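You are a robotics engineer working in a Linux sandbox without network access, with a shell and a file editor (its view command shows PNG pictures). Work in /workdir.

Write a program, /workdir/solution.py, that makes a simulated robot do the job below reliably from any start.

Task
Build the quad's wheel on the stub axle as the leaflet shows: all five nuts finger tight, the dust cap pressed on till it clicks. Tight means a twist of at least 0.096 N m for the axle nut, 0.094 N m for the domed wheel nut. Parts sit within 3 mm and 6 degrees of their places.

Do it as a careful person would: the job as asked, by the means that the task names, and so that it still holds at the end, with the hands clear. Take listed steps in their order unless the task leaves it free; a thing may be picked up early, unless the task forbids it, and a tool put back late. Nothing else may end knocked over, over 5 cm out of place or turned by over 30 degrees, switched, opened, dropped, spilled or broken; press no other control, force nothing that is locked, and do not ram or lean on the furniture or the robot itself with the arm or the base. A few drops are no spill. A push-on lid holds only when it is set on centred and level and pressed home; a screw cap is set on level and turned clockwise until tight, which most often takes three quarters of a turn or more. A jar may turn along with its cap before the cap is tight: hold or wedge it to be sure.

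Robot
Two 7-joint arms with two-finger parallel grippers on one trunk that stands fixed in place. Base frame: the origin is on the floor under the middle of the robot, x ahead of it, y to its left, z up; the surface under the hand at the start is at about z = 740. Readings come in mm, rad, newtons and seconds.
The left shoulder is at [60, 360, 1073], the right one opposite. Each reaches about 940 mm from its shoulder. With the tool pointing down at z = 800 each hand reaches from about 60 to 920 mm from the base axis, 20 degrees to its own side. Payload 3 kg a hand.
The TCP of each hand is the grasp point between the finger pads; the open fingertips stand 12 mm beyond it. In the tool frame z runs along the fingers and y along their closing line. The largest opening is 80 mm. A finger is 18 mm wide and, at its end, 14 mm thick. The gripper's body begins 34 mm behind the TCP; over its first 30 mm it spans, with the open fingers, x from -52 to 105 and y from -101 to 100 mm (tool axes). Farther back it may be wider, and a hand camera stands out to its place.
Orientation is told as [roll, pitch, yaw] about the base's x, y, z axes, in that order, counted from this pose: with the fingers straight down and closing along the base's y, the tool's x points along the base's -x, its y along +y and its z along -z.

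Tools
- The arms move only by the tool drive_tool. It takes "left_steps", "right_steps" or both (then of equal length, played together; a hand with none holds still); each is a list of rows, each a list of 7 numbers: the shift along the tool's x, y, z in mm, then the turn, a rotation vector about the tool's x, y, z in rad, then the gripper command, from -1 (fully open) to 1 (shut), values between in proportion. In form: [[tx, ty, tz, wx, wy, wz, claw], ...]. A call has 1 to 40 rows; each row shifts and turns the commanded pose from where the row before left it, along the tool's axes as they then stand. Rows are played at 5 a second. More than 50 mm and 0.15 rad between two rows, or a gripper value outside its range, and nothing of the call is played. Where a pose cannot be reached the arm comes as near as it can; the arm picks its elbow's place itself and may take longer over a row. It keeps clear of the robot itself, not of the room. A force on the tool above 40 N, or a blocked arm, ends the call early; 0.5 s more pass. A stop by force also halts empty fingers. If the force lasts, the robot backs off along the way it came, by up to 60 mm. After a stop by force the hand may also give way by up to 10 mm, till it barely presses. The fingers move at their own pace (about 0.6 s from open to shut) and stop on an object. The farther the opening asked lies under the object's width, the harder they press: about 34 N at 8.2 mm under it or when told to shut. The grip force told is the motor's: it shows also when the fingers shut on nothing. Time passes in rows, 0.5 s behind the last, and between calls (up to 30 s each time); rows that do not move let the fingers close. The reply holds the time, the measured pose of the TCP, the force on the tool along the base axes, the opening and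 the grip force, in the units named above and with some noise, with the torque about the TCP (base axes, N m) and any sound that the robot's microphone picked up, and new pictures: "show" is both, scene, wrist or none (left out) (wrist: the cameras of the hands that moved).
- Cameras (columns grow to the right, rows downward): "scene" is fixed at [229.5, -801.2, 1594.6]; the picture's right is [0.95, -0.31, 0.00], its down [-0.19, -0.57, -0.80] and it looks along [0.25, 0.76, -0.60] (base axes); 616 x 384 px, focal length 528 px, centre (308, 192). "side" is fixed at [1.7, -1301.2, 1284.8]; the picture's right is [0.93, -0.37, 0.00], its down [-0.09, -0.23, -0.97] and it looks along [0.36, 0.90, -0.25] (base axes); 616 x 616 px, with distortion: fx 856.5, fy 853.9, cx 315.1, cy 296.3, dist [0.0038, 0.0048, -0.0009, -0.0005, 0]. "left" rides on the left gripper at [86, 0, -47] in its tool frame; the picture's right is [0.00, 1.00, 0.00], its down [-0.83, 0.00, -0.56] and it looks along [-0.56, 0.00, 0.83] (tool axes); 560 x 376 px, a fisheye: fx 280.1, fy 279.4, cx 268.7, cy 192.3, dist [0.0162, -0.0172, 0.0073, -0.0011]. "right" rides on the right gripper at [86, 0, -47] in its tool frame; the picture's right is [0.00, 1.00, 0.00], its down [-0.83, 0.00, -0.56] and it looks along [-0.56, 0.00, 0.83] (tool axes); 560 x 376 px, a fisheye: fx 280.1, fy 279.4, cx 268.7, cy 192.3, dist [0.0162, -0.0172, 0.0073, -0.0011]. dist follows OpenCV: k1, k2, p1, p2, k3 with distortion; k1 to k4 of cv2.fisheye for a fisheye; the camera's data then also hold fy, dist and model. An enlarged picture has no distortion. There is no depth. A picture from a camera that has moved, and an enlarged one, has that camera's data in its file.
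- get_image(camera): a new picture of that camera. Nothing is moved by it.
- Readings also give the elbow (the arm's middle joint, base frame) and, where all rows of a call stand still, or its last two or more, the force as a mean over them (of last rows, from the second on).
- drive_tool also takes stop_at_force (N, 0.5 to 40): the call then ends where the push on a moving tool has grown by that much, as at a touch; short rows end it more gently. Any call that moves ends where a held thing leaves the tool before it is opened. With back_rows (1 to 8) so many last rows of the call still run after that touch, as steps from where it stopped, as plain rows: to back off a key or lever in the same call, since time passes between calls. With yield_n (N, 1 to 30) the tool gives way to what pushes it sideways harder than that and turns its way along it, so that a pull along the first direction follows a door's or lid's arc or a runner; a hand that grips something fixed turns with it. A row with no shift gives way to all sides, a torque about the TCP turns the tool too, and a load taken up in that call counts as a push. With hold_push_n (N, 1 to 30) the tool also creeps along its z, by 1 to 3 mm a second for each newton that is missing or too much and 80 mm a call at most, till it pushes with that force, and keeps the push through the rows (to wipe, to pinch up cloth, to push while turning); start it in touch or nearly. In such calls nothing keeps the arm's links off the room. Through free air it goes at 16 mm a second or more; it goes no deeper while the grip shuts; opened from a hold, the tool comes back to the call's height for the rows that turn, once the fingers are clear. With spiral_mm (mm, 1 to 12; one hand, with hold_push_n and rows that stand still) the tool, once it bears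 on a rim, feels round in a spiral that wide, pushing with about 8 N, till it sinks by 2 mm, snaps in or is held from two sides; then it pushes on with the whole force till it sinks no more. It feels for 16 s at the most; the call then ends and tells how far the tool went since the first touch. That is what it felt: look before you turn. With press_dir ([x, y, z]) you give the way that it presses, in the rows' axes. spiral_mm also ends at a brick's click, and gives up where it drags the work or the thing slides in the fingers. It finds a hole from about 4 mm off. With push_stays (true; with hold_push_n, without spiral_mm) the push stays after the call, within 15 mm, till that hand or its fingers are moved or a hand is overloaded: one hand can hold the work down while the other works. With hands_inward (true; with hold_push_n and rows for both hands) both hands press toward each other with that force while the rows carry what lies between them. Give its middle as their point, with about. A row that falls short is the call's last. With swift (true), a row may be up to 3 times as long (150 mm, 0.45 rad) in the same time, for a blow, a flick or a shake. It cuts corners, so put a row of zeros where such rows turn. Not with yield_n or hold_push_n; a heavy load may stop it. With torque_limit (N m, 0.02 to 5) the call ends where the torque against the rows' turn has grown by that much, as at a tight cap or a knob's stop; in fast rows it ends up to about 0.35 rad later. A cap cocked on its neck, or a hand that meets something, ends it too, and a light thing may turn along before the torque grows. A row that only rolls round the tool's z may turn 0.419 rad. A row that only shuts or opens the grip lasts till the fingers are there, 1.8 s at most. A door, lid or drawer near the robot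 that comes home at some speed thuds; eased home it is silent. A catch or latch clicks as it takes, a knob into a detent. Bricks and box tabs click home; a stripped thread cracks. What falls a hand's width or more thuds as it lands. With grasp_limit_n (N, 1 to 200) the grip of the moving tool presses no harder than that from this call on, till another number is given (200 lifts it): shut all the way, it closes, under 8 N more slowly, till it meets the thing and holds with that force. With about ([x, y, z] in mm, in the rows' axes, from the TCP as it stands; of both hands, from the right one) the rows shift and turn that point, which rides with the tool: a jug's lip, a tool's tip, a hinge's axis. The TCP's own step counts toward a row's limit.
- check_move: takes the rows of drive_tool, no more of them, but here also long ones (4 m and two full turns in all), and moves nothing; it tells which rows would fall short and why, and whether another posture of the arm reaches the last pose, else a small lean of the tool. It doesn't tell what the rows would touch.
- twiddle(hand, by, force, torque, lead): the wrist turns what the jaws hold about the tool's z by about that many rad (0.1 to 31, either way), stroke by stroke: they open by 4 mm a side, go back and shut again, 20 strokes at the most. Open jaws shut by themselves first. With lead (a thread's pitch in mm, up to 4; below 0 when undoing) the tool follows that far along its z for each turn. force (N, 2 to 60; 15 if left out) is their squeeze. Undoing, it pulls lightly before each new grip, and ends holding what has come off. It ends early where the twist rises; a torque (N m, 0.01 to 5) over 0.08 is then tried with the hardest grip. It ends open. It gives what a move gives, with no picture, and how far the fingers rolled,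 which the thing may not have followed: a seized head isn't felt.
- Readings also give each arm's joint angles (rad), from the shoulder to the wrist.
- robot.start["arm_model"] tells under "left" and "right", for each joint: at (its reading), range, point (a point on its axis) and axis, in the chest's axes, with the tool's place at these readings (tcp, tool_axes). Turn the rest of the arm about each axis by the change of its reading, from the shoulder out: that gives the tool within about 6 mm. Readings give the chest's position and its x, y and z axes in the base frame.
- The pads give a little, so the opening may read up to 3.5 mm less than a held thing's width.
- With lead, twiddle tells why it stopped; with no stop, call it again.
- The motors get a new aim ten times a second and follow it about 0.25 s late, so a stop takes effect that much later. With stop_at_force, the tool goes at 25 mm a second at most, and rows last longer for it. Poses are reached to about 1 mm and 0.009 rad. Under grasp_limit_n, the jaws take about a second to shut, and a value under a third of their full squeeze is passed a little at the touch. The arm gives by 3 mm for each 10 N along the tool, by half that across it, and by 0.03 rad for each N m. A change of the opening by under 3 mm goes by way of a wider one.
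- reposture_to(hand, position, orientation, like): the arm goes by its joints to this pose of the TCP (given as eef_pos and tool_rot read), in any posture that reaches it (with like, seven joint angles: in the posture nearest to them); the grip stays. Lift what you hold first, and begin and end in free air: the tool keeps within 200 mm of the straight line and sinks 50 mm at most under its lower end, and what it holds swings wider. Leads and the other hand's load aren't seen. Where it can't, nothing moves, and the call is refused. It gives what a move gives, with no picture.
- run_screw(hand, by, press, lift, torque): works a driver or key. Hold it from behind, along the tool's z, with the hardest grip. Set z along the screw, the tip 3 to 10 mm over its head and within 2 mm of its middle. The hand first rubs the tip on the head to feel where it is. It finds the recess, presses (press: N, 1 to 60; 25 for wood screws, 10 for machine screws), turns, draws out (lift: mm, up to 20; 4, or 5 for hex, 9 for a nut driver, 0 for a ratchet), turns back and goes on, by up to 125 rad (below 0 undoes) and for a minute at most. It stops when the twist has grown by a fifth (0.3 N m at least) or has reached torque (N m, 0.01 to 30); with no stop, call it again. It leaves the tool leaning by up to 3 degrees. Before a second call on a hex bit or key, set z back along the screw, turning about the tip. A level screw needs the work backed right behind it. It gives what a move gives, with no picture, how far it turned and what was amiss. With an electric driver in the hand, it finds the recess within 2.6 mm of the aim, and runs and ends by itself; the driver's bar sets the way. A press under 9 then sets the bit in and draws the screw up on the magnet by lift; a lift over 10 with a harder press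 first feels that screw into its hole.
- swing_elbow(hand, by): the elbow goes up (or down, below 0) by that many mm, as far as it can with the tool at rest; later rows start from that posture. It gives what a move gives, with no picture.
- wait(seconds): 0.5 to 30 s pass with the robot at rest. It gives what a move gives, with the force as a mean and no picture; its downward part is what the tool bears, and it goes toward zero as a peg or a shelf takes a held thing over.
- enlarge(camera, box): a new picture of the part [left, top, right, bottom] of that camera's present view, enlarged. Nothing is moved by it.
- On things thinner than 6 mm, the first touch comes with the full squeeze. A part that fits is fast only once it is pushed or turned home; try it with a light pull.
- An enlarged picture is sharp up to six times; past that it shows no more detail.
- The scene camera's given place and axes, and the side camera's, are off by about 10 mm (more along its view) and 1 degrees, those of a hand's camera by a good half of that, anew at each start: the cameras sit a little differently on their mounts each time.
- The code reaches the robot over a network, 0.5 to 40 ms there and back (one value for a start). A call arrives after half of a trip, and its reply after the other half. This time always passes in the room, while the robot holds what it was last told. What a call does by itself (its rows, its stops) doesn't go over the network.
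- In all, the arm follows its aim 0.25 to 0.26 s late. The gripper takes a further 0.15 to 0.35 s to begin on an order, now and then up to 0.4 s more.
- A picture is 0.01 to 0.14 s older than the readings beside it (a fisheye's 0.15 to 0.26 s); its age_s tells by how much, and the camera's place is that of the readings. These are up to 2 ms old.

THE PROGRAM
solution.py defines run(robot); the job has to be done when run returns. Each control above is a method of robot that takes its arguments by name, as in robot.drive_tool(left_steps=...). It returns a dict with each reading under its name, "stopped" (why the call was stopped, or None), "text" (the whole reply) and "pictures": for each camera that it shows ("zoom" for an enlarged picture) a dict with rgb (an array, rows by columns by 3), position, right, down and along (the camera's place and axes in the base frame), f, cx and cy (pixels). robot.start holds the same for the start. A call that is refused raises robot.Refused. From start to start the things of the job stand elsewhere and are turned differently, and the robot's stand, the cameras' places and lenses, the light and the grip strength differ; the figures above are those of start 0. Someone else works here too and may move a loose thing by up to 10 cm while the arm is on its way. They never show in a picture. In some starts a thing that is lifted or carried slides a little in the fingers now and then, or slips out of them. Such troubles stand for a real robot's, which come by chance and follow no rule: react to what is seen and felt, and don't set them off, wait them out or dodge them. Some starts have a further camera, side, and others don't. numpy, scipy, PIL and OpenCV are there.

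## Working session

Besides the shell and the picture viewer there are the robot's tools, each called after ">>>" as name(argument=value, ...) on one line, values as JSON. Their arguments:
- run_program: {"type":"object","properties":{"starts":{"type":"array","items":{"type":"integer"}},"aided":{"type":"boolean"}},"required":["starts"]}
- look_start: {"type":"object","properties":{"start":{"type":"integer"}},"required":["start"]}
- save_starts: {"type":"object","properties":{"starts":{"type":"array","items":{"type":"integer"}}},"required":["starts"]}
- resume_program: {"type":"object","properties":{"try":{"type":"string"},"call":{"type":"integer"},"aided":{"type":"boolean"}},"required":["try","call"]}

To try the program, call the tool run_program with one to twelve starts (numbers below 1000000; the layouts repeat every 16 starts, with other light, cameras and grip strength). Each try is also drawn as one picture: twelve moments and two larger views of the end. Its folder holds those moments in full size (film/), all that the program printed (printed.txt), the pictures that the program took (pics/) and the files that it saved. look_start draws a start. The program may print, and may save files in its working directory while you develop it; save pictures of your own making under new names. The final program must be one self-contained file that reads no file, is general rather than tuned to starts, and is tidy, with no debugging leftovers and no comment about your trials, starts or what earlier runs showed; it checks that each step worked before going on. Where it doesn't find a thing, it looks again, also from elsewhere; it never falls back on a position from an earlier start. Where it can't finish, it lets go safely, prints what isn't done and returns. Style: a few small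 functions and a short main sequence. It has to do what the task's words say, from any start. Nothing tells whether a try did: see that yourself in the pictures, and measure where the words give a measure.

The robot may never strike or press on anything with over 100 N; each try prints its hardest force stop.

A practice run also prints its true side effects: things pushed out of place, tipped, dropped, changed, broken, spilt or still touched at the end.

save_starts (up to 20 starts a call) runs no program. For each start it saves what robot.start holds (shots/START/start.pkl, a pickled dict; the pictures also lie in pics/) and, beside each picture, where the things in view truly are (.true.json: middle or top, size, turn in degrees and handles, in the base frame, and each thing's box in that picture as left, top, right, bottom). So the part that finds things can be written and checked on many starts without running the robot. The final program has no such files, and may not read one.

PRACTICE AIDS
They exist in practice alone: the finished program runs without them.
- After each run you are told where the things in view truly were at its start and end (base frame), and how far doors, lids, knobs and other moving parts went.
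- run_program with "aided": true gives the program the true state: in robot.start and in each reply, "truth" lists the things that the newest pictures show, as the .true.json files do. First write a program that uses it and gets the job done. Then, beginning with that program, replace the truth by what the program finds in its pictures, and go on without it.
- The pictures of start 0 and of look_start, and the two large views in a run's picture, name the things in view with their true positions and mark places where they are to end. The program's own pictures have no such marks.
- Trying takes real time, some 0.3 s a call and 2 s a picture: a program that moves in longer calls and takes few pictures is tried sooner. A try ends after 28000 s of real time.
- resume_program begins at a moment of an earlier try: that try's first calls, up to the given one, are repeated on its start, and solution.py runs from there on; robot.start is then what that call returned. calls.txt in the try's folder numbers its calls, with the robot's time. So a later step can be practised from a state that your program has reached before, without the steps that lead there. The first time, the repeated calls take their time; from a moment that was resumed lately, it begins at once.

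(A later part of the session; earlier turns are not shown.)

```bash
cd /workdir; cat src/a_core.py src/c_plate.py
```

```text
"""Builds the quad's wheel on its stub axle, guided by the wrist cameras and the force readings.

Lengths are in mm, angles in rad, forces in N. Places are in the base frame.
"""
from contextlib import suppress
from dataclasses import dataclass, replace
from functools import lru_cache

import cv2
import numpy as np
from scipy import ndimage, signal
from scipy.optimize import least_squares
from scipy.spatial.transform import Rotation

TURN = 2 * np.pi
UP = np.array([0.0, 0.0, 1.0])
DOWN = np.diag([-1.0, 1.0, -1.0])               # tool axes with the fingers straight down
UPPER_ARM, FOREARM = 326.6, 392.8
TIP = 12.0                                      # the fingertips beyond the TCP
LENS = np.array([86.0, 0.0, -47.0])             # the wrist camera's place, in tool axes
LENS_AXES = np.array([[0, 1, 0], [-0.8265, 0, -0.5629], [-0.5629, 0, 0.8265]]).T
LENS_PITCH = 0.598                              # the angle between its view and the fingers


class Trouble(Exception):
    """A step did not work."""


def rot(vector):
    return cv2.Rodrigues(np.array(vector, float))[0]


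def heading(angle):
    return np.array([np.cos(angle), np.sin(angle), 0.0])


def attitude(yaw, lean=(0, 0, 0)):
    """Tool axes for a turn about the vertical and then a lean (a level rotation vector)."""
    return rot(lean) @ rot(yaw * UP) @ DOWN


def lean_to(direction, angle):
    """The lean that swings the fingertips by `angle` toward the compass `direction`."""
    return angle * np.cross(heading(direction), UP)


def nearest(angle, to, period):
    return to + (angle - to + period / 2) % period - period / 2


def apart(a, b):
    return float(np.hypot(a[0] - b[0], a[1] - b[1]))


# ---------------------------------------------------------------- pictures and hands

class View:
    """An enlarged wrist picture with the pose it was taken from."""

    def __init__(self, picture, hand):
        self.rgb, self.f = picture["rgb"], picture["f"]
        self.centre = np.array([picture["cx"], picture["cy"]])
        axes = np.array([picture["right"], picture["down"], picture["along"]]).T
        self.R = Rotation.from_matrix(axes @ LENS_AXES.T).as_matrix()
        self.tcp, self.width, self.error = hand.tcp, hand.width, hand.error
        self.table_shade, self.axle = hand.table_shade, None    # the axle is noted where it can hide a part
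        self.soft = cv2.GaussianBlur(self.rgb.astype(np.float32), (0, 0), 1.0)
        self.log = cv2.GaussianBlur(np.log(self.rgb.astype(np.float32) + 25), (0, 0), 0.8)

    def pose(self):
        """The lens's place and axes, corrected by the calibrated mounting error."""
        R = rot([*self.error[6:] / 1000, 0]) @ self.R
        return self.tcp + R @ (LENS + self.error[:3]), R @ LENS_AXES @ rot(self.error[3:6] / 1000)

    def project(self, points):
        place, axes = self.pose()
        seen = (points - place) @ axes
        return self.centre + self.f * seen[..., :2] / np.maximum(seen[..., 2:], 1e-3)

    def holds(self, points):
        return (abs(self.project(points) - np.array(self.rgb.shape[1::-1]) / 2) < len(self.rgb) / 2 - 3).all(-1)

    def sample(self, image, points, outside=0):
        """The values of `image` at a two-dimensional array of points in the room."""
        pixel = np.clip(self.project(points), -9, 9999).astype(np.float32)
        return cv2.remap(image, pixel[..., 0], pixel[..., 1], cv2.INTER_LINEAR, borderValue=[outside] * 4)


class Hand:
    def __init__(self, robot, side):
        self.robot, self.side, self.sign = robot, side, 1 if side == "left" else -1
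        self.shoulder = np.add(robot.start["chest position"], robot.start["arm_model"][side]["point"][0])
        self.error = np.zeros(8)                # camera shift and turn, tilt of the pose readings
        self.table_shade = None                 # the table's colour in this hand's camera
        self.home = np.array([360.0, 420.0, 1090.0] if side == "left" else [330.0, -400.0, 1090.0])
        self.claw, self.load, self.heard = -1.0, None, ""
        self.read(robot.start)

    def read(self, reply):
        self.tcp = np.array(reply[self.side + "_eef_pos"], float)
        self.R = Rotation.from_euler("xyz", reply[self.side + "_tool_rot"]).as_matrix() @ DOWN
        self.force = np.array(reply[self.side + "_ft_force"])
        self.twist = reply[self.side + "_wrist_torque"][2]      # what resists a clockwise turn, in N m
        self.width, self.joints = reply[self.side + "_width"], np.array(reply[self.side + "_joint angles"])
        self.heard += str(reply.get("heard", ""))
        swing = np.cross(-UP, self.R[:, 2])
        self.lean = swing / np.sinc(np.arccos(min(1.0, -self.R[2, 2])) / np.pi)
        level = rot(-self.lean) @ self.R @ DOWN
        wrist = self.bearing(self.tcp) + self.sign * self.joints[6]
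        self.yaw = nearest(np.arctan2(level[1, 0], level[0, 0]), wrist, TURN)
        return reply

    def bearing(self, place):
        return np.arctan2(place[1] - self.shoulder[1], place[0] - self.shoulder[0])

    def flip_way(self, place):
        """The direction in which the fingers can lean far over at a place: outward if it is far off, else inward."""
        return self.bearing(place) + np.pi * (apart(place, self.shoulder) < 680)

    def wrist(self, tcp, lean):
        """The wrist joint's place from the shoulder."""
        along = attitude(0, lean)[:, 2]
        flange = tcp - 207 * along - self.shoulder
        inward = (flange[:2] @ along[:2]) * along - flange * [1, 1, 0]
        return flange + 88 * inward / np.linalg.norm(inward)

    def reaches(self, tcp, yaw=None, lean=(0, 0, 0), spare=8):
        """Whether a pose keeps the joints off their ends; at an end the arm would swing its elbow out."""
        if not 250 < np.linalg.norm(self.wrist(tcp, lean)) < UPPER_ARM + FOREARM - spare:
            return False
        *_, pitch, roll = self.posture(tcp, self.bearing(tcp) if yaw is None else yaw, lean, 0)
        return pitch > -0.38 and -3.4 < roll < 1.8

    def posture(self, tcp, yaw, lean, tuck):
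        """Joint angles for a pose, with the elbow upright or tucked in by `tuck`."""
        wrist, bearing = self.wrist(tcp, lean), self.bearing(tcp)
        bend = np.arccos(min(1, (wrist @ wrist - UPPER_ARM ** 2 - FOREARM ** 2) / (2 * UPPER_ARM * FOREARM)))
        upper = np.arctan2(wrist @ heading(bearing), wrist[2]) - np.angle(UPPER_ARM + FOREARM * np.exp(1j * bend))
        last = np.pi - np.dot(lean, lean_to(bearing, 1)) - upper - bend - 0.212
        upright = [-self.sign * bearing, upper - 0.255, 0, bend + 0.467, 0, last, self.sign * (yaw - bearing)]
        return upright + tuck * np.array([1, 0, -1, 0, 0.7, 0, -0.5])

    def drive(self, rows, **options):
        """Plays the rows; tells whether they were stopped."""
        for first in range(0, len(rows), 40):
            steps = [[*map(float, row), self.claw] for row in rows[first:first + 40]]
            stopped = self.read(self.robot.drive_tool(**{self.side + "_steps": steps}, **options))["stopped"]
            if self.load and abs(self.width - self.load.width) > 3:
                name, self.load = self.load.kind.name, None
                raise Trouble(f"the {name} slipped out of the fingers")
            if stopped:
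                return True
        return False

    def move(self, tcp, yaw=None, lean=(0, 0, 0), step=40, rest=1, **options):
        """Goes straight to a pose; tells whether it was stopped."""
        start = np.r_[self.tcp, self.yaw, self.lean]
        way = np.r_[tcp, self.yaw if yaw is None else yaw, lean] - start
        count = int(max(np.linalg.norm(way[:3]) / step, (abs(way[3]) + np.linalg.norm(way[4:])) / 0.14)) + 1
        rows, R = [], self.R
        for done in range(1, count + 1):
            pose = start + way * done / count
            after = attitude(pose[3], pose[4:])
            rows.append([*R.T @ way[:3] / count, *Rotation.from_matrix(R.T @ after).as_rotvec()])
            R = after
        return self.drive(rows + [[0] * 6] * rest, **options)

    def go(self, tcp, yaw=None, lean=(0, 0, 0), step=40, rest=1):
        """A move through free air. A fast one may outrun the joints, so it is tried again more slowly."""
        for pace in (step, step / 3):
            if not self.move(tcp, yaw, lean, pace, rest):
                return
            if np.linalg.norm(self.force) > 15:
                break
        raise Trouble(f"the {self.side} arm was stopped on its way")

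    def rise(self, z, step=30):
        if z > self.tcp[2] + 2:
            self.go([*self.tcp[:2], z], lean=self.lean, step=step, rest=0)

    def lower(self, tcp, force, lean=(0, 0, 0), step=4):
        """Goes down to a place in short stages that keep it in line; tells whether a touch ended it."""
        yaw = self.yaw
        return any(self.move([*(self.tcp[:2] + tcp[:2]) / 2, z], yaw, lean, step, rest=0, stop_at_force=force)
                   for z in np.arange(tcp[2], self.tcp[2] - 1, 14)[::-1])

    def roll(self, yaw, **options):
        """Rolls the upright hand quickly to a yaw; tells whether it was stopped."""
        count = int(abs(self.yaw - yaw) / 0.41) + 1
        return self.drive([[0, 0, 0, 0, 0, (self.yaw - yaw) / count]] * count, **options)

    def trim(self, tcp, yaw=None, lean=(0, 0, 0), within=0.45):
        """Nudges the hand until the readings show it at the pose."""
        yaw = self.yaw if yaw is None else yaw
        for _ in range(8):
            miss = tcp - self.tcp
            if max(np.hypot(*miss[:2]), abs(miss[2])) < within and abs(yaw - self.yaw) < 0.012:
                break
            self.move(self.tcp + 0.65 * miss, yaw, lean)

    def grip(self, width):
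        self.claw, self.load = float(np.clip(1 - width / 40, -1, 1)), None
        self.drive([[0] * 6] * 2)

    def swing(self, tcp, yaw, lean=(0, 0, 0), tuck=0.0):
        """Moves the empty hand on high by its joints, which keeps the elbow from straying toward the wall."""
        angles = Rotation.from_matrix(attitude(yaw, lean) @ DOWN).as_euler("xyz")
        try:
            reply = self.robot.reposture_to(hand=self.side, position=tcp.tolist(), orientation=angles.tolist(),
                                            like=self.posture(tcp, yaw, lean, tuck).tolist())
        except self.robot.Refused as refusal:
            NOTES.append(f"REFUSED {refusal} {tcp} {yaw} {lean}")  # dev
            return self.go(tcp, yaw, lean, step=25)
        if self.read(reply)["stopped"]:
            raise Trouble(f"the {self.side} arm was stopped on its way")

    def look(self, place, radius):
        """An enlarged picture of the surroundings of a place."""
        seen = ((place - self.tcp) @ self.R - LENS - self.error[:3]) @ LENS_AXES
        off = np.hypot(seen[0], seen[1])
        middle = (269, 192) + 280 * np.arctan2(off, seen[2]) * seen[:2] / max(off, 1e-6)
        half = int(np.clip(280 * np.arctan2(radius, np.linalg.norm(seen)), 45, 188))
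        left, top = np.clip(middle - half, 0, (560 - 2 * half, 376 - 2 * half)).astype(int).tolist()
        reply = self.robot.enlarge(camera=self.side, box=[left, top, left + 2 * half, top + 2 * half])
        return View(reply["pictures"]["zoom"], self)

    def camera_pose(self, place, distance, turn, tilt):
        """The pose that looks at a place, turned from the arm's bearing and leaning outward by `tilt`."""
        yaw, lean = self.bearing(place) + self.sign * turn, lean_to(self.bearing(place), tilt)
        return place - attitude(yaw, lean) @ (LENS + distance * LENS_AXES[:, 2]), yaw, lean

    def point_camera(self, place, distance, turn=0.0, tilt=0.0):
        """Goes to that pose if it is in reach; tells whether it is."""
        pose = self.camera_pose(place, distance, turn, tilt)
        if self.reaches(*pose, spare=15):
            self.swing(*pose)
            self.drive([[0] * 6] * 2)
        return self.reaches(*pose, spare=15)


# ---------------------------------------------------------------- the axle's plate, and calibration on it

TABLE = 740.0                                   # the table's height, roughly
PLATE_TOP, SCREW_TOP, AXLE_TIP = 10.0, 13.3, 84.3       # heights above the table
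CALIBRATION_POSES = [                           # distance, turn from the arm's bearing, lean outward
    (220, 1.4, 0.3), (230, 0.7, -0.45), (400, 0.5, 0.2), (215, 0, 0), (380, 0, 0.25), (400, -0.5, 0.2),
    (230, -1.5, -0.3), (300, -2.2, 0.2), (220, -3.1, 0.5)]


def level_grid(middle, half, step):
    """Points of a level square round `middle`; rows run along x."""
    offsets = np.arange(-half, half + step / 2, step)
    x, y = np.meshgrid(offsets, offsets, indexing="ij")
    return middle + np.stack([x, y, 0 * x], -1)


def find_plate(hand, table):
    """Roughly where the blue square plate is: x, y, the table's height and its turn."""
    for x, y in ((620, 250), (520, 100), (720, 100), (520, 350)):
        middle = np.array([x, y, table + 12.0])
        hand.point_camera(middle, 340, 0, -0.4)
        grid = level_grid(middle, 300, 2)
        view = hand.look(middle, 400)
        red, green, blue = np.moveaxis(view.sample(view.log, grid), -1, 0)
        mask = ndimage.binary_opening((blue > green + 0.08) & (blue > red + 0.15), iterations=2)
        blobs, count = ndimage.label(ndimage.binary_fill_holes(mask))
        for blob in range(1, count + 1):
            centre, sides, turn = cv2.minAreaRect(grid[blobs == blob][:, :2].astype(np.float32))
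            if 98 < min(sides) and max(sides) < 124 and 4 * np.sum(blobs == blob) > 0.6 * np.prod(sides):
                return np.array([*centre, table, np.radians(turn)])
    raise Trouble("the axle's plate was not found")


def plate_screws(plate):
    corners = [heading(plate[3] + np.pi / 4 + k * np.pi / 2) for k in range(4)]
    return plate[:3] + SCREW_TOP * UP + 44 * np.sqrt(2) * np.array(corners)


def screw_pixel(view, screw, turn, search):
    """Where the picture shows the cross of a screw head near `screw`, and how well it matches."""
    step = 0.2
    along, across, _ = np.moveaxis(abs(level_grid(np.zeros(3), 3, step) @ rot(turn * UP)), -1, 0)
    slots = (np.minimum(along, across) < 0.5) & (np.maximum(along, across) < 2.6)
    cross = cv2.GaussianBlur(1 - slots.astype(np.float32), (0, 0), 1.2)
    patch = view.sample(view.rgb, level_grid(screw, search + 3, step)).astype(np.float32).sum(2)
    match = cv2.matchTemplate(patch, cross, cv2.TM_CCOEFF_NORMED)
    i, j = np.add(np.unravel_index(match[1:-1, 1:-1].argmax(), match[1:-1, 1:-1].shape), 1)
    peak = np.array([i + summit(*match[i - 1:i + 2, j]), j + summit(*match[i, j - 1:j + 2])])
    return view.project(screw + [*(peak * step - search), 0]), match[i, j]


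def summit(before, top, after):
    """The offset of a parabola's peak from the middle one of three samples."""
    return np.clip(0.5 * (before - after) / (before - 2 * top + after - 1e-9), -1, 1)


def table_shade(views):
    pixels = np.log(np.vstack([view.soft[::8, ::8].reshape(-1, 3) for view in views]) + 5)
    return np.median(pixels[2 * pixels[:, 1] > pixels[:, 0] + pixels[:, 2] + 0.2], 0)


def look_at_plate(hand, plate):
    """Pictures of the plate from many sides."""
    middle = plate[:3] + 30 * UP
    views = [hand.look(middle, 95) for pose in CALIBRATION_POSES if hand.point_camera(middle, *pose)]
    hand.table_shade = table_shade(views)
    return views


def calibrate(hand, views, plate, free=()):
    """Fits the camera's mounting error and the plate's `free` numbers to its screws; returns the plate's place."""
    start, free = np.r_[hand.error, plate], [*range(8), *(8 + i for i in free)]
    spread, fitted = np.array([6, 6, 6, 9, 9, 9, 2, 2, 10, 10, 10, 0.1])[free], start.copy()

    def misses(change):
        fitted[free] = start[free] + change * spread
        screws = plate_screws(fitted[8:])
        for view in views:
            view.error = fitted[:8]
        return np.concatenate([view.project(screws[k]) - pixel for view, k, pixel in seen] + [0.4 * change])

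    change, seen = np.zeros(len(free)), []
    for search in (20, 8, 3):
        found = [(view, k, *screw_pixel(view, screw, fitted[11], search))
                 for view in views for k, screw in enumerate(plate_screws(fitted[8:]))]
        seen = [(view, k, pixel) for view, k, pixel, match in found if match > 0.55]
        change = least_squares(misses, change, loss="cauchy", f_scale=search / 4).x
    close = np.sum(abs(misses(change)[:-len(free)]) < 1.5) / 2
    NOTES.append(f"CAL {hand.side} {fitted} {len(views)} {len(seen)} {close} {misses(change)[:-12].std():.2f}")  # dev
    if close < 7:
        raise Trouble(f"the {hand.side} camera could not be calibrated")
    hand.error = fitted[:8]
    return fitted[8:]


def feel_table(hand, plate):
    """The table's height, from a touch on the axle's tip."""
    tip = plate[:3] + (AXLE_TIP + TIP) * UP
    hand.grip(0)
    hand.swing(tip + 70 * UP, hand.bearing(tip))
    hand.go(tip + 7 * UP, step=20)
    if not hand.lower(tip - 7 * UP, 3, step=0.7):
        raise Trouble("the axle was not felt where it was seen")
    height = hand.tcp[2] - TIP - AXLE_TIP
    NOTES.append(f"TOUCH {height:.2f} {hand.force}")  # dev
    hand.rise(tip[2] + 80)
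    return height


def locate_plate(hand):
    """The plate's place and turn; the hand's camera is calibrated on the way."""
    plate = find_plate(hand, TABLE)
    views = look_at_plate(hand, plate)
    plate = calibrate(hand, views, plate, free=(0, 1, 2, 3))
    plate[2] = feel_table(hand, plate)
    return calibrate(hand, views, plate, free=(0, 1, 3))
```

```bash
cd /workdir; cat src/d_parts.py
```

```text
# ---------------------------------------------------------------- the parts and how they look

STUD_CIRCLE = 33.0


def ring(radius, z, count=40, at=(0, 0), facing=0):
    """Edge points as rows of place, tangent and the side from which they show (zero: from all sides)."""
    angle = np.linspace(0, TURN, count, endpoint=False)
    cos, sin, zero = np.cos(angle), np.sin(angle), 0 * angle
    return np.stack([at[0] + radius * cos, at[1] + radius * sin, zero + z, -sin, cos, zero,
                     facing * cos, facing * sin, zero], 1)


def four_rings(radius, z):
    return np.vstack([ring(radius, z, 16, STUD_CIRCLE * heading(k * np.pi / 2)) for k in range(4)])


def hexagon(across, z, facing=0):
    flats = np.repeat(ring(across / 2, z, 6, facing=facing), 7, axis=0)
    flats[:, :3] += flats[:, 3:6] * np.tile(np.linspace(-0.24, 0.24, 7) * across, 6)[:, None]
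    return flats


def sides(start, end, x=0):
    """A straight edge between two points given as y and z, and its mirror image."""
    ys, zs = np.linspace(start, end, round(apart(start, end)) + 2)[1:-1].T
    return np.array([(x, side * y, z, 0, side * (end[0] - start[0]), end[1] - start[1], 0, 0, 0)
                     for y, z in zip(ys, zs) for side in (-1, 1)])


@dataclass(eq=False)
class Kind:
    name: str
    count: int
    radius: float
    height: float
    edges: list
    colour: tuple                               # its name, and the radius and height where it shows
    width: float                                # the opening at which the fingers meet it
    tips: float                                 # the fingertips above its underside when it is held
    period: float = 0.0                         # the turn after which it looks the same (0: round)
    inside: bool = False                        # held by spreading the fingers in its bore
    becomes: "Kind" = None                      # of a fallen part: what a quarter turn makes of it

    def upright(self):
        return self.becomes.upright() if self.becomes else self


def on_its_side(kind, height, period, edges):
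    """A part that lies with its underside toward y; the edges are given as if it stood."""
    edges = (np.vstack(edges).reshape(-1, 3)[:, [1, 2, 0]] * (1, -1, 1)).reshape(-1, 9)
    edges[:, :3] += (0, kind.height / 2, height / 2)
    return Kind(kind.name, kind.count, np.hypot(kind.height, height) / 2, height, [edges], (kind.colour[0], 3, height),
                2 * kind.radius, max(2, height / 2 - 6), period, becomes=kind)


COLLAR = Kind("brass collar", 1, 11, 8, [ring(11, 7.4), ring(6.4, 7.4), ring(11, 0.1, facing=1)],
              ("brass", 8.7, 8), 22, 1.5)
BEARING = Kind("wheel bearing", 2, 16, 10,
               [ring(13.45, 9.75), ring(8.9, 9.75), ring(15.9, 9.7), ring(15.8, 0.2, facing=1)],
               ("red", 11.2, 9.8), 32, 5)
TUBE = Kind("distance tube", 1, 9, 20, [ring(8.95, 19.6), ring(6.45, 19.6), ring(8.9, 0.3, facing=1)],
            ("steel", 7.7, 20), 18, 6)
HUB = Kind("wheel hub", 1, 43, 53, [ring(42.7, 35, 60), ring(16.3, 44.5), ring(20.8, 44.5), four_rings(3, 53.1)],
           ("steel", 39, 35), 42, 36.5, np.pi / 2)
AXLE_NUT = Kind("axle nut", 1, 10.5, 10, [hexagon(17, 10), ring(5.33, 10), ring(10.45, 1.8, facing=1)],
                ("steel", 7, 10), 17, 5.5, np.pi / 3)
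LOWER_RIM = Kind("lower rim half", 1, 64, 22,
                 [ring(21.45, 22.2), ring(50.8, 20.7, facing=1), four_rings(4.65, 22.2), ring(63.8, 0.2, facing=1)],
                 ("red", 43, 22), 14, 17.5, np.pi / 2, True)
TYRE = Kind("tyre", 1, 109, 58, [ring(51.7, 45.4, 80), ring(51.7, 11.4, 80, facing=-1)],
            ("black", 80, 56), 75, 33, 0, True)
UPPER_RIM = Kind("upper rim half", 1, 64, 22, [ring(64, 22, 60), ring(49.45, 22), ring(21.2, 1), four_rings(4.5, 1.5)],
                 ("red", 57, 22), 68, 6, np.pi / 2, True)
DOMED_NUT = Kind("domed nut", 4, 7.5, 28, [ring(3, 28, 24), hexagon(13, 22, 1), hexagon(13, 0, 1)],
                 ("steel", 2, 28), 13, 16, np.pi / 3)
CAP = Kind("dust cap", 1, 16, 26, [ring(15.9, 21), ring(15.9, 0.3, facing=1)],
           ("black", 13, 24), 32, 12)
KINDS = [TYRE, LOWER_RIM, UPPER_RIM, HUB, BEARING, CAP, COLLAR, AXLE_NUT, TUBE, DOMED_NUT]

LYING_TUBE = on_its_side(TUBE, 18, np.pi, [ring(9, 0.2, facing=1), ring(9, 19.8, facing=1), sides((9, 0), (9, 20))])
LYING_NUT = on_its_side(DOMED_NUT, 13, TURN, [
    hexagon(13, 0, 1), hexagon(13, 22, 1), sides((7.5, 0), (7.5, 22)), sides((3.75, 0), (3.75, 22), 6.5),
    sides((6.2, 23), (4.9, 26.2)), sides((4.9, 26.2), (2, 28.4))])
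LYING_CAP = on_its_side(CAP, 32, TURN, [ring(15.9, 0.3, facing=1), sides((15.9, 0), (15.9, 21)),
                                             sides((14, 23), (4, 26))])
UPTURNED_CAP = replace(CAP, edges=[ring(15.9, 25.8), ring(12.9, 25.8), ring(15.9, 5, facing=1)], becomes=LYING_CAP)
STANDING, LYING = KINDS + [UPTURNED_CAP], [LYING_TUBE, LYING_NUT, LYING_CAP]


def placed(edges, pose):
    """Places, tangents and facings of edge points; a pose is the underside's middle, the turn and two tilts."""
    R = rot([pose[4], pose[5], 0]) @ rot(pose[3] * UP)
    return pose[:3] + edges[:, :3] @ R.T, edges[:, 3:6] @ R.T, edges[:, 6:] @ R.T


def showing(view, edges, pose):
    """Those edge points that face the camera and are not behind a finger or the axle."""
    places, _, facings = placed(edges, pose)
    rays = view.pose()[0] - places
    rays /= np.linalg.norm(rays, axis=1)[:, None]
    faces = (np.sum(facings * rays, 1) > 0.15) | ~facings.any(1)
    sight = places[:, None] + np.arange(0, 60.0)[:, None] * rays[:, None]
    x, y, z = np.moveaxis((sight - view.tcp) @ view.R, -1, 0)
    depth = abs(y) - view.width / 2
    hidden = (abs(x) < 10) & (z < TIP + 1) & (depth > -0.5) & (depth < 15 + 0.6 * np.clip(-z - 5, 0, 20))
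    if view.axle is not None:
        x, y, z = np.moveaxis(sight - view.axle, -1, 0)
        hidden |= (np.hypot(x, y) < 5.2) & (z < AXLE_TIP)
    return edges[faces & ~hidden.any(1)]


def nearby_edges(view, places, tangents, reach):
    """For each point the strongest edge within `reach` pixels: its pixel, its normal, and whether there is one."""
    pixels = view.project(places)
    normals = (view.project(places + 0.1 * tangents) - pixels)[:, ::-1] * (1, -1)
    normals /= np.linalg.norm(normals, axis=1)[:, None] + 1e-12
    offsets = np.arange(-reach - 1, reach + 1.01, 0.5)
    line = np.clip(pixels[:, None] + offsets[:, None] * normals[:, None], -9, 9999).astype(np.float32)
    profile = cv2.remap(view.log, line[..., 0], line[..., 1], cv2.INTER_LINEAR, borderMode=cv2.BORDER_REPLICATE)
    slope = np.linalg.norm(profile[:, 2:] - profile[:, :-2], axis=2)
    best, row = slope[:, 1:-1].argmax(1) + 1, np.arange(len(pixels))
    before, top, after = slope[row, best - 1], slope[row, best], slope[row, best + 1]
    found = (top >= np.maximum(before, after)) & (top > 0.03) & view.holds(places)
    return pixels + (offsets[best + 1] + 0.5 * summit(before, top, after))[:, None] * normals, normals, found


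def edge_misses(view, kind, pose, free, reach):
    """Pixels from the part's edges to the picture's, their slopes by the `free` numbers, and the edges sought."""
    edges = showing(view, np.vstack(kind.edges), pose)
    span = max(1.5, round(reach * view.f / np.linalg.norm(pose[:3] - view.pose()[0])))
    if len(edges) < 10:
        return np.zeros(0), np.zeros((0, len(free))), 10
    pixels, normals, found = nearby_edges(view, *placed(edges, pose)[:2], span)
    now, *nudged = [np.sum((view.project(placed(edges, pose + nudge)[0]) - pixels) * normals, 1)[found] / span
                    for nudge in [0, *1e-3 * np.eye(6)[free]]]
    return now, (nudged - now).T * 1e3, len(edges)


def fit(views, kind, pose, free=(0, 1, 3), reach=2.0):
    """Adjusts the `free` numbers of a pose to the pictures' edges; returns it with the share of edges found."""
    pose, free = np.array(pose, float), [i for i in free if i != 3 or kind.period]
    for span in (reach, reach / 2, 0.6, 0.4, 0.3):
        misses, slopes, sought = zip(*(edge_misses(view, kind, pose, free, span) for view in views))
        misses, slopes, change = np.concatenate(misses), np.vstack(slopes), np.zeros(len(free))
        for _ in range(8):
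            weighted = slopes.T / (1 + (4 * (misses + slopes @ change)) ** 2)
            change = -np.linalg.solve(weighted @ slopes + 0.003 * np.eye(len(free)), weighted @ misses)
        pose[free] += change
    return pose, len(misses) / sum(sought)


def colours(view, points):
    """For each colour, at which of a two-dimensional array of points the picture shows it."""
    seen = view.sample(view.soft, points)
    shade = np.log(seen + 5) - view.table_shade
    red, green, blue = np.moveaxis(shade, -1, 0)
    bright = shade.mean(-1)
    found = dict(table=np.linalg.norm(shade - bright[..., None], axis=-1) < 0.085, red=red - green > 0.6,
                 brass=(green - blue > 0.2) & (red - green < 0.6) & (red > green),
                 tape=(green - blue > 0.35) & (red - green < 0.5), plate=blue - green > 0.3)
    found["black"] = (bright < -0.45) & ~(found["table"] | found["red"] | found["brass"])
    found["steel"] = ~(found["red"] | found["brass"])
    found["brass"] |= (seen[..., :2].min(-1) > 235) & ~found["table"]      # a glint has no colour
    return {name: where & view.holds(points) for name, where in found.items()}


def colour_share(view, kind, place):
    """How much of the part's colour shows where it should, if the part is at this place."""
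    colour, radius, z = kind.colour
    return colours(view, place + ring(radius, z)[None, :, :3])[colour].mean()


def stands_alone(view, kind, place):
    """Whether the part's colour shows at a place, with bare table or plate round it."""
    around = colours(view, place + ring(kind.radius + 10, 0)[None, :, :3])
    return colour_share(view, kind, place) > 0.55 and np.mean(around["table"] | around["tape"] | around["plate"]) > 0.3


def is_hollow(view, place):
    """Whether the cap at this place shows its dark inside within a lighter rim."""
    rim, inside = (view.sample(view.log, place + ring(radius, CAP.height)[None, :, :3]).mean() for radius in (14.4, 11))
    return rim - inside > 0.27


def edge_field(view, grid):
    """The picture's edges on a grid as complex numbers: up to 1 in size, with twice their normal's angle."""
    flat = view.sample(view.log, grid)
    field = np.sum((cv2.Scharr(flat, -1, 0, 1) + 1j * cv2.Scharr(flat, -1, 1, 0)) ** 2, 2) / 32 ** 2
    return field / (abs(field) + 0.04 ** 2)


def ring_scores(view, kind, grid, step):
    """How well the picture's edges run like the rings of the part, if it stands at each point of a grid."""
    x, y, _ = np.moveaxis(level_grid(np.zeros(3), (kind.radius // step + 2) * step, step), -1, 0)
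    scores = []
    for edges in kind.edges:
        if np.ptp(np.hypot(*edges[:, :2].T)) < 2 and edges[0, 2] > kind.height / 2:
            band = np.exp(-((np.hypot(x, y) - np.hypot(*edges[:, :2].T).mean()) / step) ** 2)
            kernel = band / band.sum() * np.exp(-2j * np.arctan2(y, x))
            scores.append(signal.fftconvolve(edge_field(view, grid + edges[0, 2] * UP), kernel, "same").real)
    return np.mean(scores, 0)


def outline_scores(view, kind, grid, step, turns):
    """How well they run like the edges of the part, if it lies at each point of the grid; a map for each turn."""
    edges = np.array([edge for edge in kind.edges[0] if edge[2] > 0.4 * kind.height])
    heights, level = np.unique(np.round(edges[:, 2] / 2) * 2, return_inverse=True)
    fields = np.array([ndimage.gaussian_filter(edge_field(view, grid + z * UP), 0.6) for z in heights], "complex64")
    seen = colours(view, grid + kind.height * UP)
    solid = seen[kind.colour[0]] & ~seen["table"] & ~seen["plate"]
    lit = ndimage.uniform_filter(1.0 * (solid & (seen["black"] == (kind is LYING_CAP))), 4)     # no mere shadow
    i, j = np.nonzero(ndimage.binary_erosion(solid, iterations=2))
    scores = np.zeros((len(turns), *grid.shape[:2]))
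    for score, turn in zip(scores, turns):
        places, tangents, _ = placed(edges, np.array([0, 0, 0, turn, 0, 0]))
        di, dj, _ = np.round(places / step).astype(int).T
        wanted = -np.exp(-2j * np.arctan2(tangents[:, 1], tangents[:, 0])).astype("complex64")
        cells = (i * len(grid) + j)[:, None] + (level * len(grid) + di) * len(grid) + dj
        crown = np.round((kind.becomes.height / 2 - 3.5) * heading(turn - np.pi / 2) / step) @ (len(grid), 1, 0)
        score[i, j] = (0.85 * (fields.take(cells, mode="wrap") @ wanted).real / len(edges)
                       + 0.15 * lit.take(i * len(grid) + j + int(crown), mode="wrap"))
    return scores


def best_fit(views, kind, place, **options):
    """The best level fit near a place, over all turns of the part."""
    turns = np.arange(0, kind.period, 2.5 / min(kind.radius, STUD_CIRCLE)) if kind.period else [0]
    return max((fit(views, kind, [*place, turn, 0, 0], **options) for turn in turns), key=lambda found: found[1])


def sightings(view, kind, middle, half):
    """Poses and scores of what looks like this kind of part, resting within `half` of `middle` and at its height."""
    step, turns, found = max(0.8, kind.radius / 50), np.arange(0, kind.period, np.pi / 24), []
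    grid = level_grid(middle, half + kind.radius + 2 * step, step)
    maps = outline_scores(view, kind, grid, step, turns) if kind in LYING else ring_scores(view, kind, grid, step)[None]
    score = maps.max(0)
    peaks = (score == ndimage.maximum_filter(score, 7)) & (score > 0.25) & (abs(grid - middle).max(2) <= half)
    for i, j in np.argwhere(peaks)[np.argsort(-score[peaks])]:
        if all(apart(grid[i, j], pose) > kind.radius / 2 for pose, _ in found) and stands_alone(view, kind, grid[i, j]):
            pose, share = (fit([view], kind, [*grid[i, j], turns[maps[:, i, j].argmax()], 0, 0], reach=1.5)
                           if kind in LYING else best_fit([view], kind, grid[i, j], reach=1.5))
            found.append((pose, (score[i, j] + 2 * share) / 3))
            DBG.append((score[i, j], share))  # dev
            if len(found) > 2 * kind.count + 2:
                break
    return found
DBG = []  # dev
```

```bash
cd /workdir; cat src/e_bench.py
```

```text
# ---------------------------------------------------------------- the bench: what lies where, and where a hand fits

CELL = 3.0                                      # the grain of the bench's map
BARE_AXLE, WITH_HUB, WITH_RIM, WITH_TYRE = (9, 84), (43, 84), (64, 84), (109, 95)     # radius and height
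FOREIGN_HEIGHTS = [(0, 25), (1200, 105), (8000, 140)]       # a thing over this area is taken as that high at its edge
LEANS = np.arange(-6, 7) * 0.1


@dataclass(eq=False)
class Part:
    kind: Kind
    pose: np.ndarray
    score: float = 1.0                          # how well it matched the picture


@dataclass
class Grasp:
    hand: Hand
    tcp: np.ndarray
    yaw: float
    lean: np.ndarray
    width: float                                # the opening at which the fingers meet the part
    gap: float = 0.0                            # to the nearest thing in the way
    worth: float = 0.0

    def moved(self, pose, to):
        """The same grasp on the part at another pose."""
        turn = rot((to[3] - pose[3]) * UP)
        return Grasp(self.hand, to[:3] + turn @ (self.tcp - pose[:3]), self.yaw + to[3] - pose[3],
                     turn @ self.lean, self.width)


@dataclass
class Load:
    """A part in a hand."""
    kind: Kind
    offset: np.ndarray                          # its underside's middle, in tool axes
    width: float
    origin: np.ndarray                          # its pose when it was taken
    grasp: Grasp


def askew(kind, turn):
    """How far fingers at this turn from a part are from its flats, or from the middle between its studs."""
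    if kind in LYING:
        return abs(nearest(turn, 0, np.pi / 2))
    return abs(nearest(turn - kind.period / 2, 0, kind.period)) if kind.period and kind is not LOWER_RIM else 0


def hold(hand, kind, pose, yaw, tilt):
    """The grasp on a part at this yaw, leaning by `tilt` about the closing line."""
    width, ahead, low = kind.width, np.clip(11 * tilt, -5, 5), kind.tips
    if tilt:
        low = min(low, max(3, kind.height - (14 if kind.inside else 8)))
    if tilt and kind is HUB:                    # its boss is too low for leaning fingers: they take two studs
        width, ahead = 54.7, ahead - np.sign(tilt) * STUD_CIRCLE / np.sqrt(2)
    if kind in LYING and abs(np.cos(yaw - pose[3])) > 0.7:      # end to end
        width, low = kind.becomes.height, 2
    tips, lean = pose[:3] + ahead * heading(yaw) + (low + 9 * abs(np.sin(tilt))) * UP, lean_to(yaw, tilt)
    return Grasp(hand, tips - TIP * attitude(yaw, lean)[:, 2], yaw, lean, width)


def opening(kind, width):
    """How far the fingers are open on their way to a part."""
    return max(0, width - 14) if kind.inside else width + 12


def hover_height(kind):
    """How far over a grasp the hand stops for a close look."""
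    return max(62 - kind.tips, 40)


@lru_cache
def hand_outline(*widths):
    """Points on the gripper's body, the camera, the wrist and the fingers at these openings, in tool axes."""
    def block(xs, ys, zs):
        return [(x, y, z) for x in xs for y in ys for z in zs]

    def pair(*ys):
        return [side * (width / 2 + y) for y in ys for side in (-1, 1) for width in widths]

    palm = np.linspace(-101, 101, 21)
    body = (block((-19, 19), palm, (-34,)) + block((-28, 28), palm[::4], (-110,))
            + block((-52, -30), (-17, 0, 17), (-47, -84)) + block((96,), (-13, 13), (-49,))
            + block((77, 110), (-13, 13), (-66,)) + [*ring(46, -113, 12)[:, :3], *ring(60, -200, 12)[:, :3]])
    fingers = (block((-9, 0, 9), pair(0, 7, 14), (TIP, 4, -5)) + block((-10, 10), pair(10, 21), (-15,))
               + block((-10, 10), pair(27), (-25,)))
    return np.array(body), np.array(fingers)


def credit(kind):
    """What speaks for a match beside its edges: a colour other than bare steel, and the cap's hollow."""
    return 0.1 * (kind.colour[0] != "steel") + 0.2 * (kind is UPTURNED_CAP)


def studs(pose):
    return [pose[:3] + STUD_CIRCLE * heading(pose[3] + k * np.pi / 2) for k in range(4)]


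class Bench:
    def __init__(self, left, right, plate):
        self.left, self.right, self.plate, self.axle = left, right, plate, plate[:3]
        self.due = {kind: kind.count for kind in KINDS}     # how many are still to be fitted
        self.parts = []                                     # the loose ones
        self.wheel, self.hub = BARE_AXLE, None              # what stands on the plate, and the hub's pose there
        self.surveys = 0
        self.grid = level_grid(self.axle + [30, -90, 0], 540, CELL)
        self.from_foreign = None                            # the map of the first survey that found every part

    def missing(self, kind):
        return self.due[kind] - sum(part.kind.upright() is kind for part in self.parts)

    def has_place(self, part):
        """Whether a part can be where it seems: on the plate or beside it, and clear of all else."""
        pose, radius = part.pose, part.kind.upright().radius
        out = abs((pose[:3] - self.axle) @ rot(self.plate[3] * UP))[:2].max()
        on_plate = pose[2] > self.axle[2] + PLATE_TOP / 2
        others = [(other.pose, other.kind.upright().radius - 4) for other in self.parts]
        others += [(screw, 3) for screw in plate_screws(self.plate)] + [(self.axle, 13)]
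        return ((out < 54 if on_plate else out > 54 + radius / 2) and apart(pose, self.axle) > self.wheel[0]
                and all(apart(pose, place) > radius + size for place, size in others)
                and (self.from_foreign is None or self.lookup(self.from_foreign, pose[None])[0] > 6))

    def take_stock(self, views):
        """Lists the loose parts, the best matches first. What is not plainly seen is sought on the plate, and lying."""
        table = [(wide, tile, middle, 135) for wide, tile, middle in views]
        plate = [(wide, tile, self.axle + PLATE_TOP * UP, 54) for wide, tile, middle in views
                 if apart(middle, self.axle) < 180]
        found, self.parts = [], []
        for kinds, patches in ((STANDING, table), (STANDING, plate), (LYING, table + plate)):
            self.parts = [part for part in self.parts if part.score > 0.78]
            found += [Part(kind, pose, score + credit(kind))
                      for kind in kinds if self.missing(kind.upright()) for wide, tile, middle, half in patches
                      for pose, score in sightings(wide if kind.radius > 40 else tile, kind, middle, half)
                      if score > 0.64 and (kind is not UPTURNED_CAP or is_hollow(tile, pose[:3]))]
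            self.parts = []
            for part in sorted(found, key=lambda part: -part.score):
                if self.missing(part.kind.upright()) and self.has_place(part):
                    self.parts.append(part)
        self.found = found  # dev

    def map_floor(self, views):
        """Notes how far each spot is from foreign things, and from the bare table's end."""
        own = [(self.axle, max(76, self.wheel[0]))] + [(part.pose, part.kind.radius) for part in self.parts]
        own = np.any([np.linalg.norm(self.grid[..., :2] - at[:2], axis=2) < radius + 8 for at, radius in own], 0)
        bare = own.copy()
        for wide, _, _ in views:
            seen = colours(wide, self.grid)
            tape = seen["tape"] & ndimage.binary_opening(seen["tape"] | own, np.ones((17, 1)))      # a long, flat strip
            bare |= seen["table"] | ndimage.binary_dilation(tape)
        bare = areas(ndimage.binary_opening(~ndimage.binary_opening(~bare, np.ones((3, 3))), np.ones((4, 4)))) > 8000
        things = ~bare & ~((np.cumsum(bare, 0) == 0) & (bare.sum(0) > 30))      # before the table is free air
        size = areas(things | ndimage.binary_closing(things, np.ones((7, 7))))
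        self.foreign = [(distances(size > area), height) for area, height in FOREIGN_HEIGHTS]
        self.from_edge, self.wall = distances(~bare), self.grid[bare][:, 1].max()
        if self.from_foreign is None and not any(self.missing(kind) for kind in KINDS):
            self.from_foreign = self.from_edge

    def lookup(self, chart, points):
        cells = (points[..., :2] - self.grid[0, 0, :2]) / CELL
        return ndimage.map_coordinates(chart, np.moveaxis(cells, -1, 0), order=1, mode="nearest")

    def posts(self, without=(), wheel=None):
        """The known things as upright cylinders: x, y, radius, height."""
        posts = [(*self.axle[:2], *size) for size in (wheel or self.wheel, (16, 38), (60, PLATE_TOP))]
        posts += [(*screw[:2], *size) for screw in plate_screws(self.plate) for size in ((6, SCREW_TOP), (14, PLATE_TOP))]
        return posts + [(*part.pose[:2], part.kind.radius, part.pose[2] - self.axle[2] + part.kind.height)
                        for part in self.parts if part not in without]

    def gaps(self, points, posts):
        """How far points are from everything but the table top."""
        x, y, radius, top = np.array(posts).T
        z = points[..., 2] - self.axle[2]
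        level = np.hypot(points[..., :1] - x, points[..., 1:2] - y) - radius
        return np.min([np.maximum(level, z[..., None] - top).min(-1), self.wall - points[..., 1],
                       *(self.lookup(chart, points) + np.maximum(0, z - top) for chart, top in self.foreign)], 0)

    def room(self, grasp, kind, pose, posts):
        """The hand's least distance from anything, in this grasp on a part; none if it is out of reach."""
        if not grasp.hand.reaches(grasp.tcp, grasp.yaw, grasp.lean):
            return -np.inf
        R, posts = attitude(grasp.yaw, grasp.lean), [post for post in posts if post[3] > pose[2] - self.axle[2] + 1]
        body, fingers = (grasp.tcp + points @ R.T for points in hand_outline(opening(kind, grasp.width), grasp.width))
        return min(self.gaps(np.vstack([body, fingers]), posts).min(), body[:, 2].min() - pose[2] - 2)

    def grasp(self, hand, kind, pose, posts, leans=(0,)):
        """The roomiest way for this hand to take a part at a pose, leaning and turning as little as it can."""
        bearing, choices = hand.bearing(pose), []
        for yaw in nearest(pose[3], bearing, np.pi / 36) + np.arange(-40, 41) * np.pi / 36:
            for tilt in leans if askew(kind, yaw - pose[3]) < 0.28 else ():
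                grasp = hold(hand, kind, pose, yaw, tilt)
                grasp.gap = self.room(grasp, kind, pose, posts)
                lens = grasp.tcp + hover_height(kind) * UP + attitude(yaw, grasp.lean) @ LENS
                hidden = self.gaps(np.linspace(pose[:3] + kind.height / 2 * UP, lens, 20), posts).min() < 4
                effort = abs(tilt) * (8 + 15 * abs(np.sin(yaw - bearing))) + 0.6 * abs(yaw - bearing + 0.3 * hand.sign)
                risk = 15 * askew(kind, yaw - pose[3]) + 6 * hidden + 2 * (grasp.width != kind.width)
                grasp.worth = 4 * min(grasp.gap, 5) + min(grasp.gap, 12) - effort - risk
                choices.append(grasp)
        return max(choices, key=lambda choice: choice.worth)

    def flip(self, hand, kind, pose, posts):
        """Two grasps that bring a fallen part's end down. Both point toward that end, with half a roll between them."""
        best, easy = hand.flip_way(pose), hand.bearing(pose) - 0.8 * hand.sign
        way = nearest(pose[3] + np.pi / 2, best, kind.period) if kind.period else best
        end, lean = pose[:3] + kind.becomes.height / 2 * heading(way), lean_to(way, 0.82)
        tips = end - 11 * heading(way) + max(8.2, kind.height / 2 - 3) * UP
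        first = Grasp(hand, tips - TIP * attitude(0, lean)[:, 2], nearest(way + np.pi, easy, TURN), lean, kind.width)
        offset, lean = (end + kind.height / 2 * UP - first.tcp) @ attitude(first.yaw, lean), lean_to(way, 0.56)
        second = Grasp(hand, pose[:3] - attitude(way, lean) @ offset, nearest(way, easy, TURN), lean, kind.width)
        if abs(way - best) < 0.25 and all(hand.reaches(g.tcp + 160 * UP, g.yaw, g.lean) for g in (first, second)):
            first.gap = min(self.room(grasp, kind, pose, posts) for grasp in (first, second))
        return first, second

    def wheel_by(self, kind):
        """The most that can stand on the plate when it is this kind's turn."""
        late = kind.upright() in (UPPER_RIM, DOMED_NUT, CAP)
        return max(self.wheel, WITH_TYRE if late else WITH_RIM if kind is TYRE else WITH_HUB)

    def is_handy(self, hand, kind, pose, posts):
        """Whether a part at this pose can be taken upright by the left hand or, if fallen, turned by the given one."""
        if kind.becomes:
            return self.flip(hand, kind, pose, posts)[0].gap > 6
        return self.left.reaches(pose[:3] + kind.tips * UP, spare=25) and self.grasp(self.left, kind, pose, posts).gap > 9

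    def free_spot(self, part, grasp):
        """A handy pose where this grasp can set the part down; one that lies is turned ready for its flip."""
        kind, hand, spots = part.kind, grasp.hand, self.grid[::3, ::3].reshape(-1, 3)
        posts = self.posts([part], self.wheel_by(kind))
        clear = np.minimum(self.gaps(spots, posts), self.lookup(self.from_edge, spots) - 15) - kind.radius
        worth = np.minimum(clear, 15 if kind.inside else 45) - 0.03 * np.linalg.norm(spots - part.pose[:3], axis=1)
        for spot in spots[clear > 5][np.argsort(-worth[clear > 5])]:
            turn = part.pose[3] + hand.bearing(spot) - hand.bearing(part.pose)
            if kind in LYING:
                easy = part.pose[3] + hand.bearing(spot) - 0.8 * hand.sign - grasp.yaw
                turn = nearest(hand.flip_way(spot) - np.pi / 2, easy, kind.period)
            pose = np.r_[spot, turn, 0, 0]
            if (apart(spot, part.pose) > 40 and self.room(grasp.moved(part.pose, pose), kind, pose, self.posts([part])) > 6
                    and self.is_handy(hand, kind, pose, posts)):
                return pose
        raise Trouble(f"there is no free spot for the {kind.name}")


def distances(mask):
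    """For each cell of a map, how far it is from the marked ones; below zero among them."""
    return ndimage.distance_transform_edt(~mask, CELL) - ndimage.distance_transform_edt(mask, CELL)


def areas(mask):
    """For each cell of a map, the area of the patch that it belongs to."""
    patches, _ = ndimage.label(mask)
    return np.bincount(patches.ravel())[patches] * mask * CELL ** 2
```

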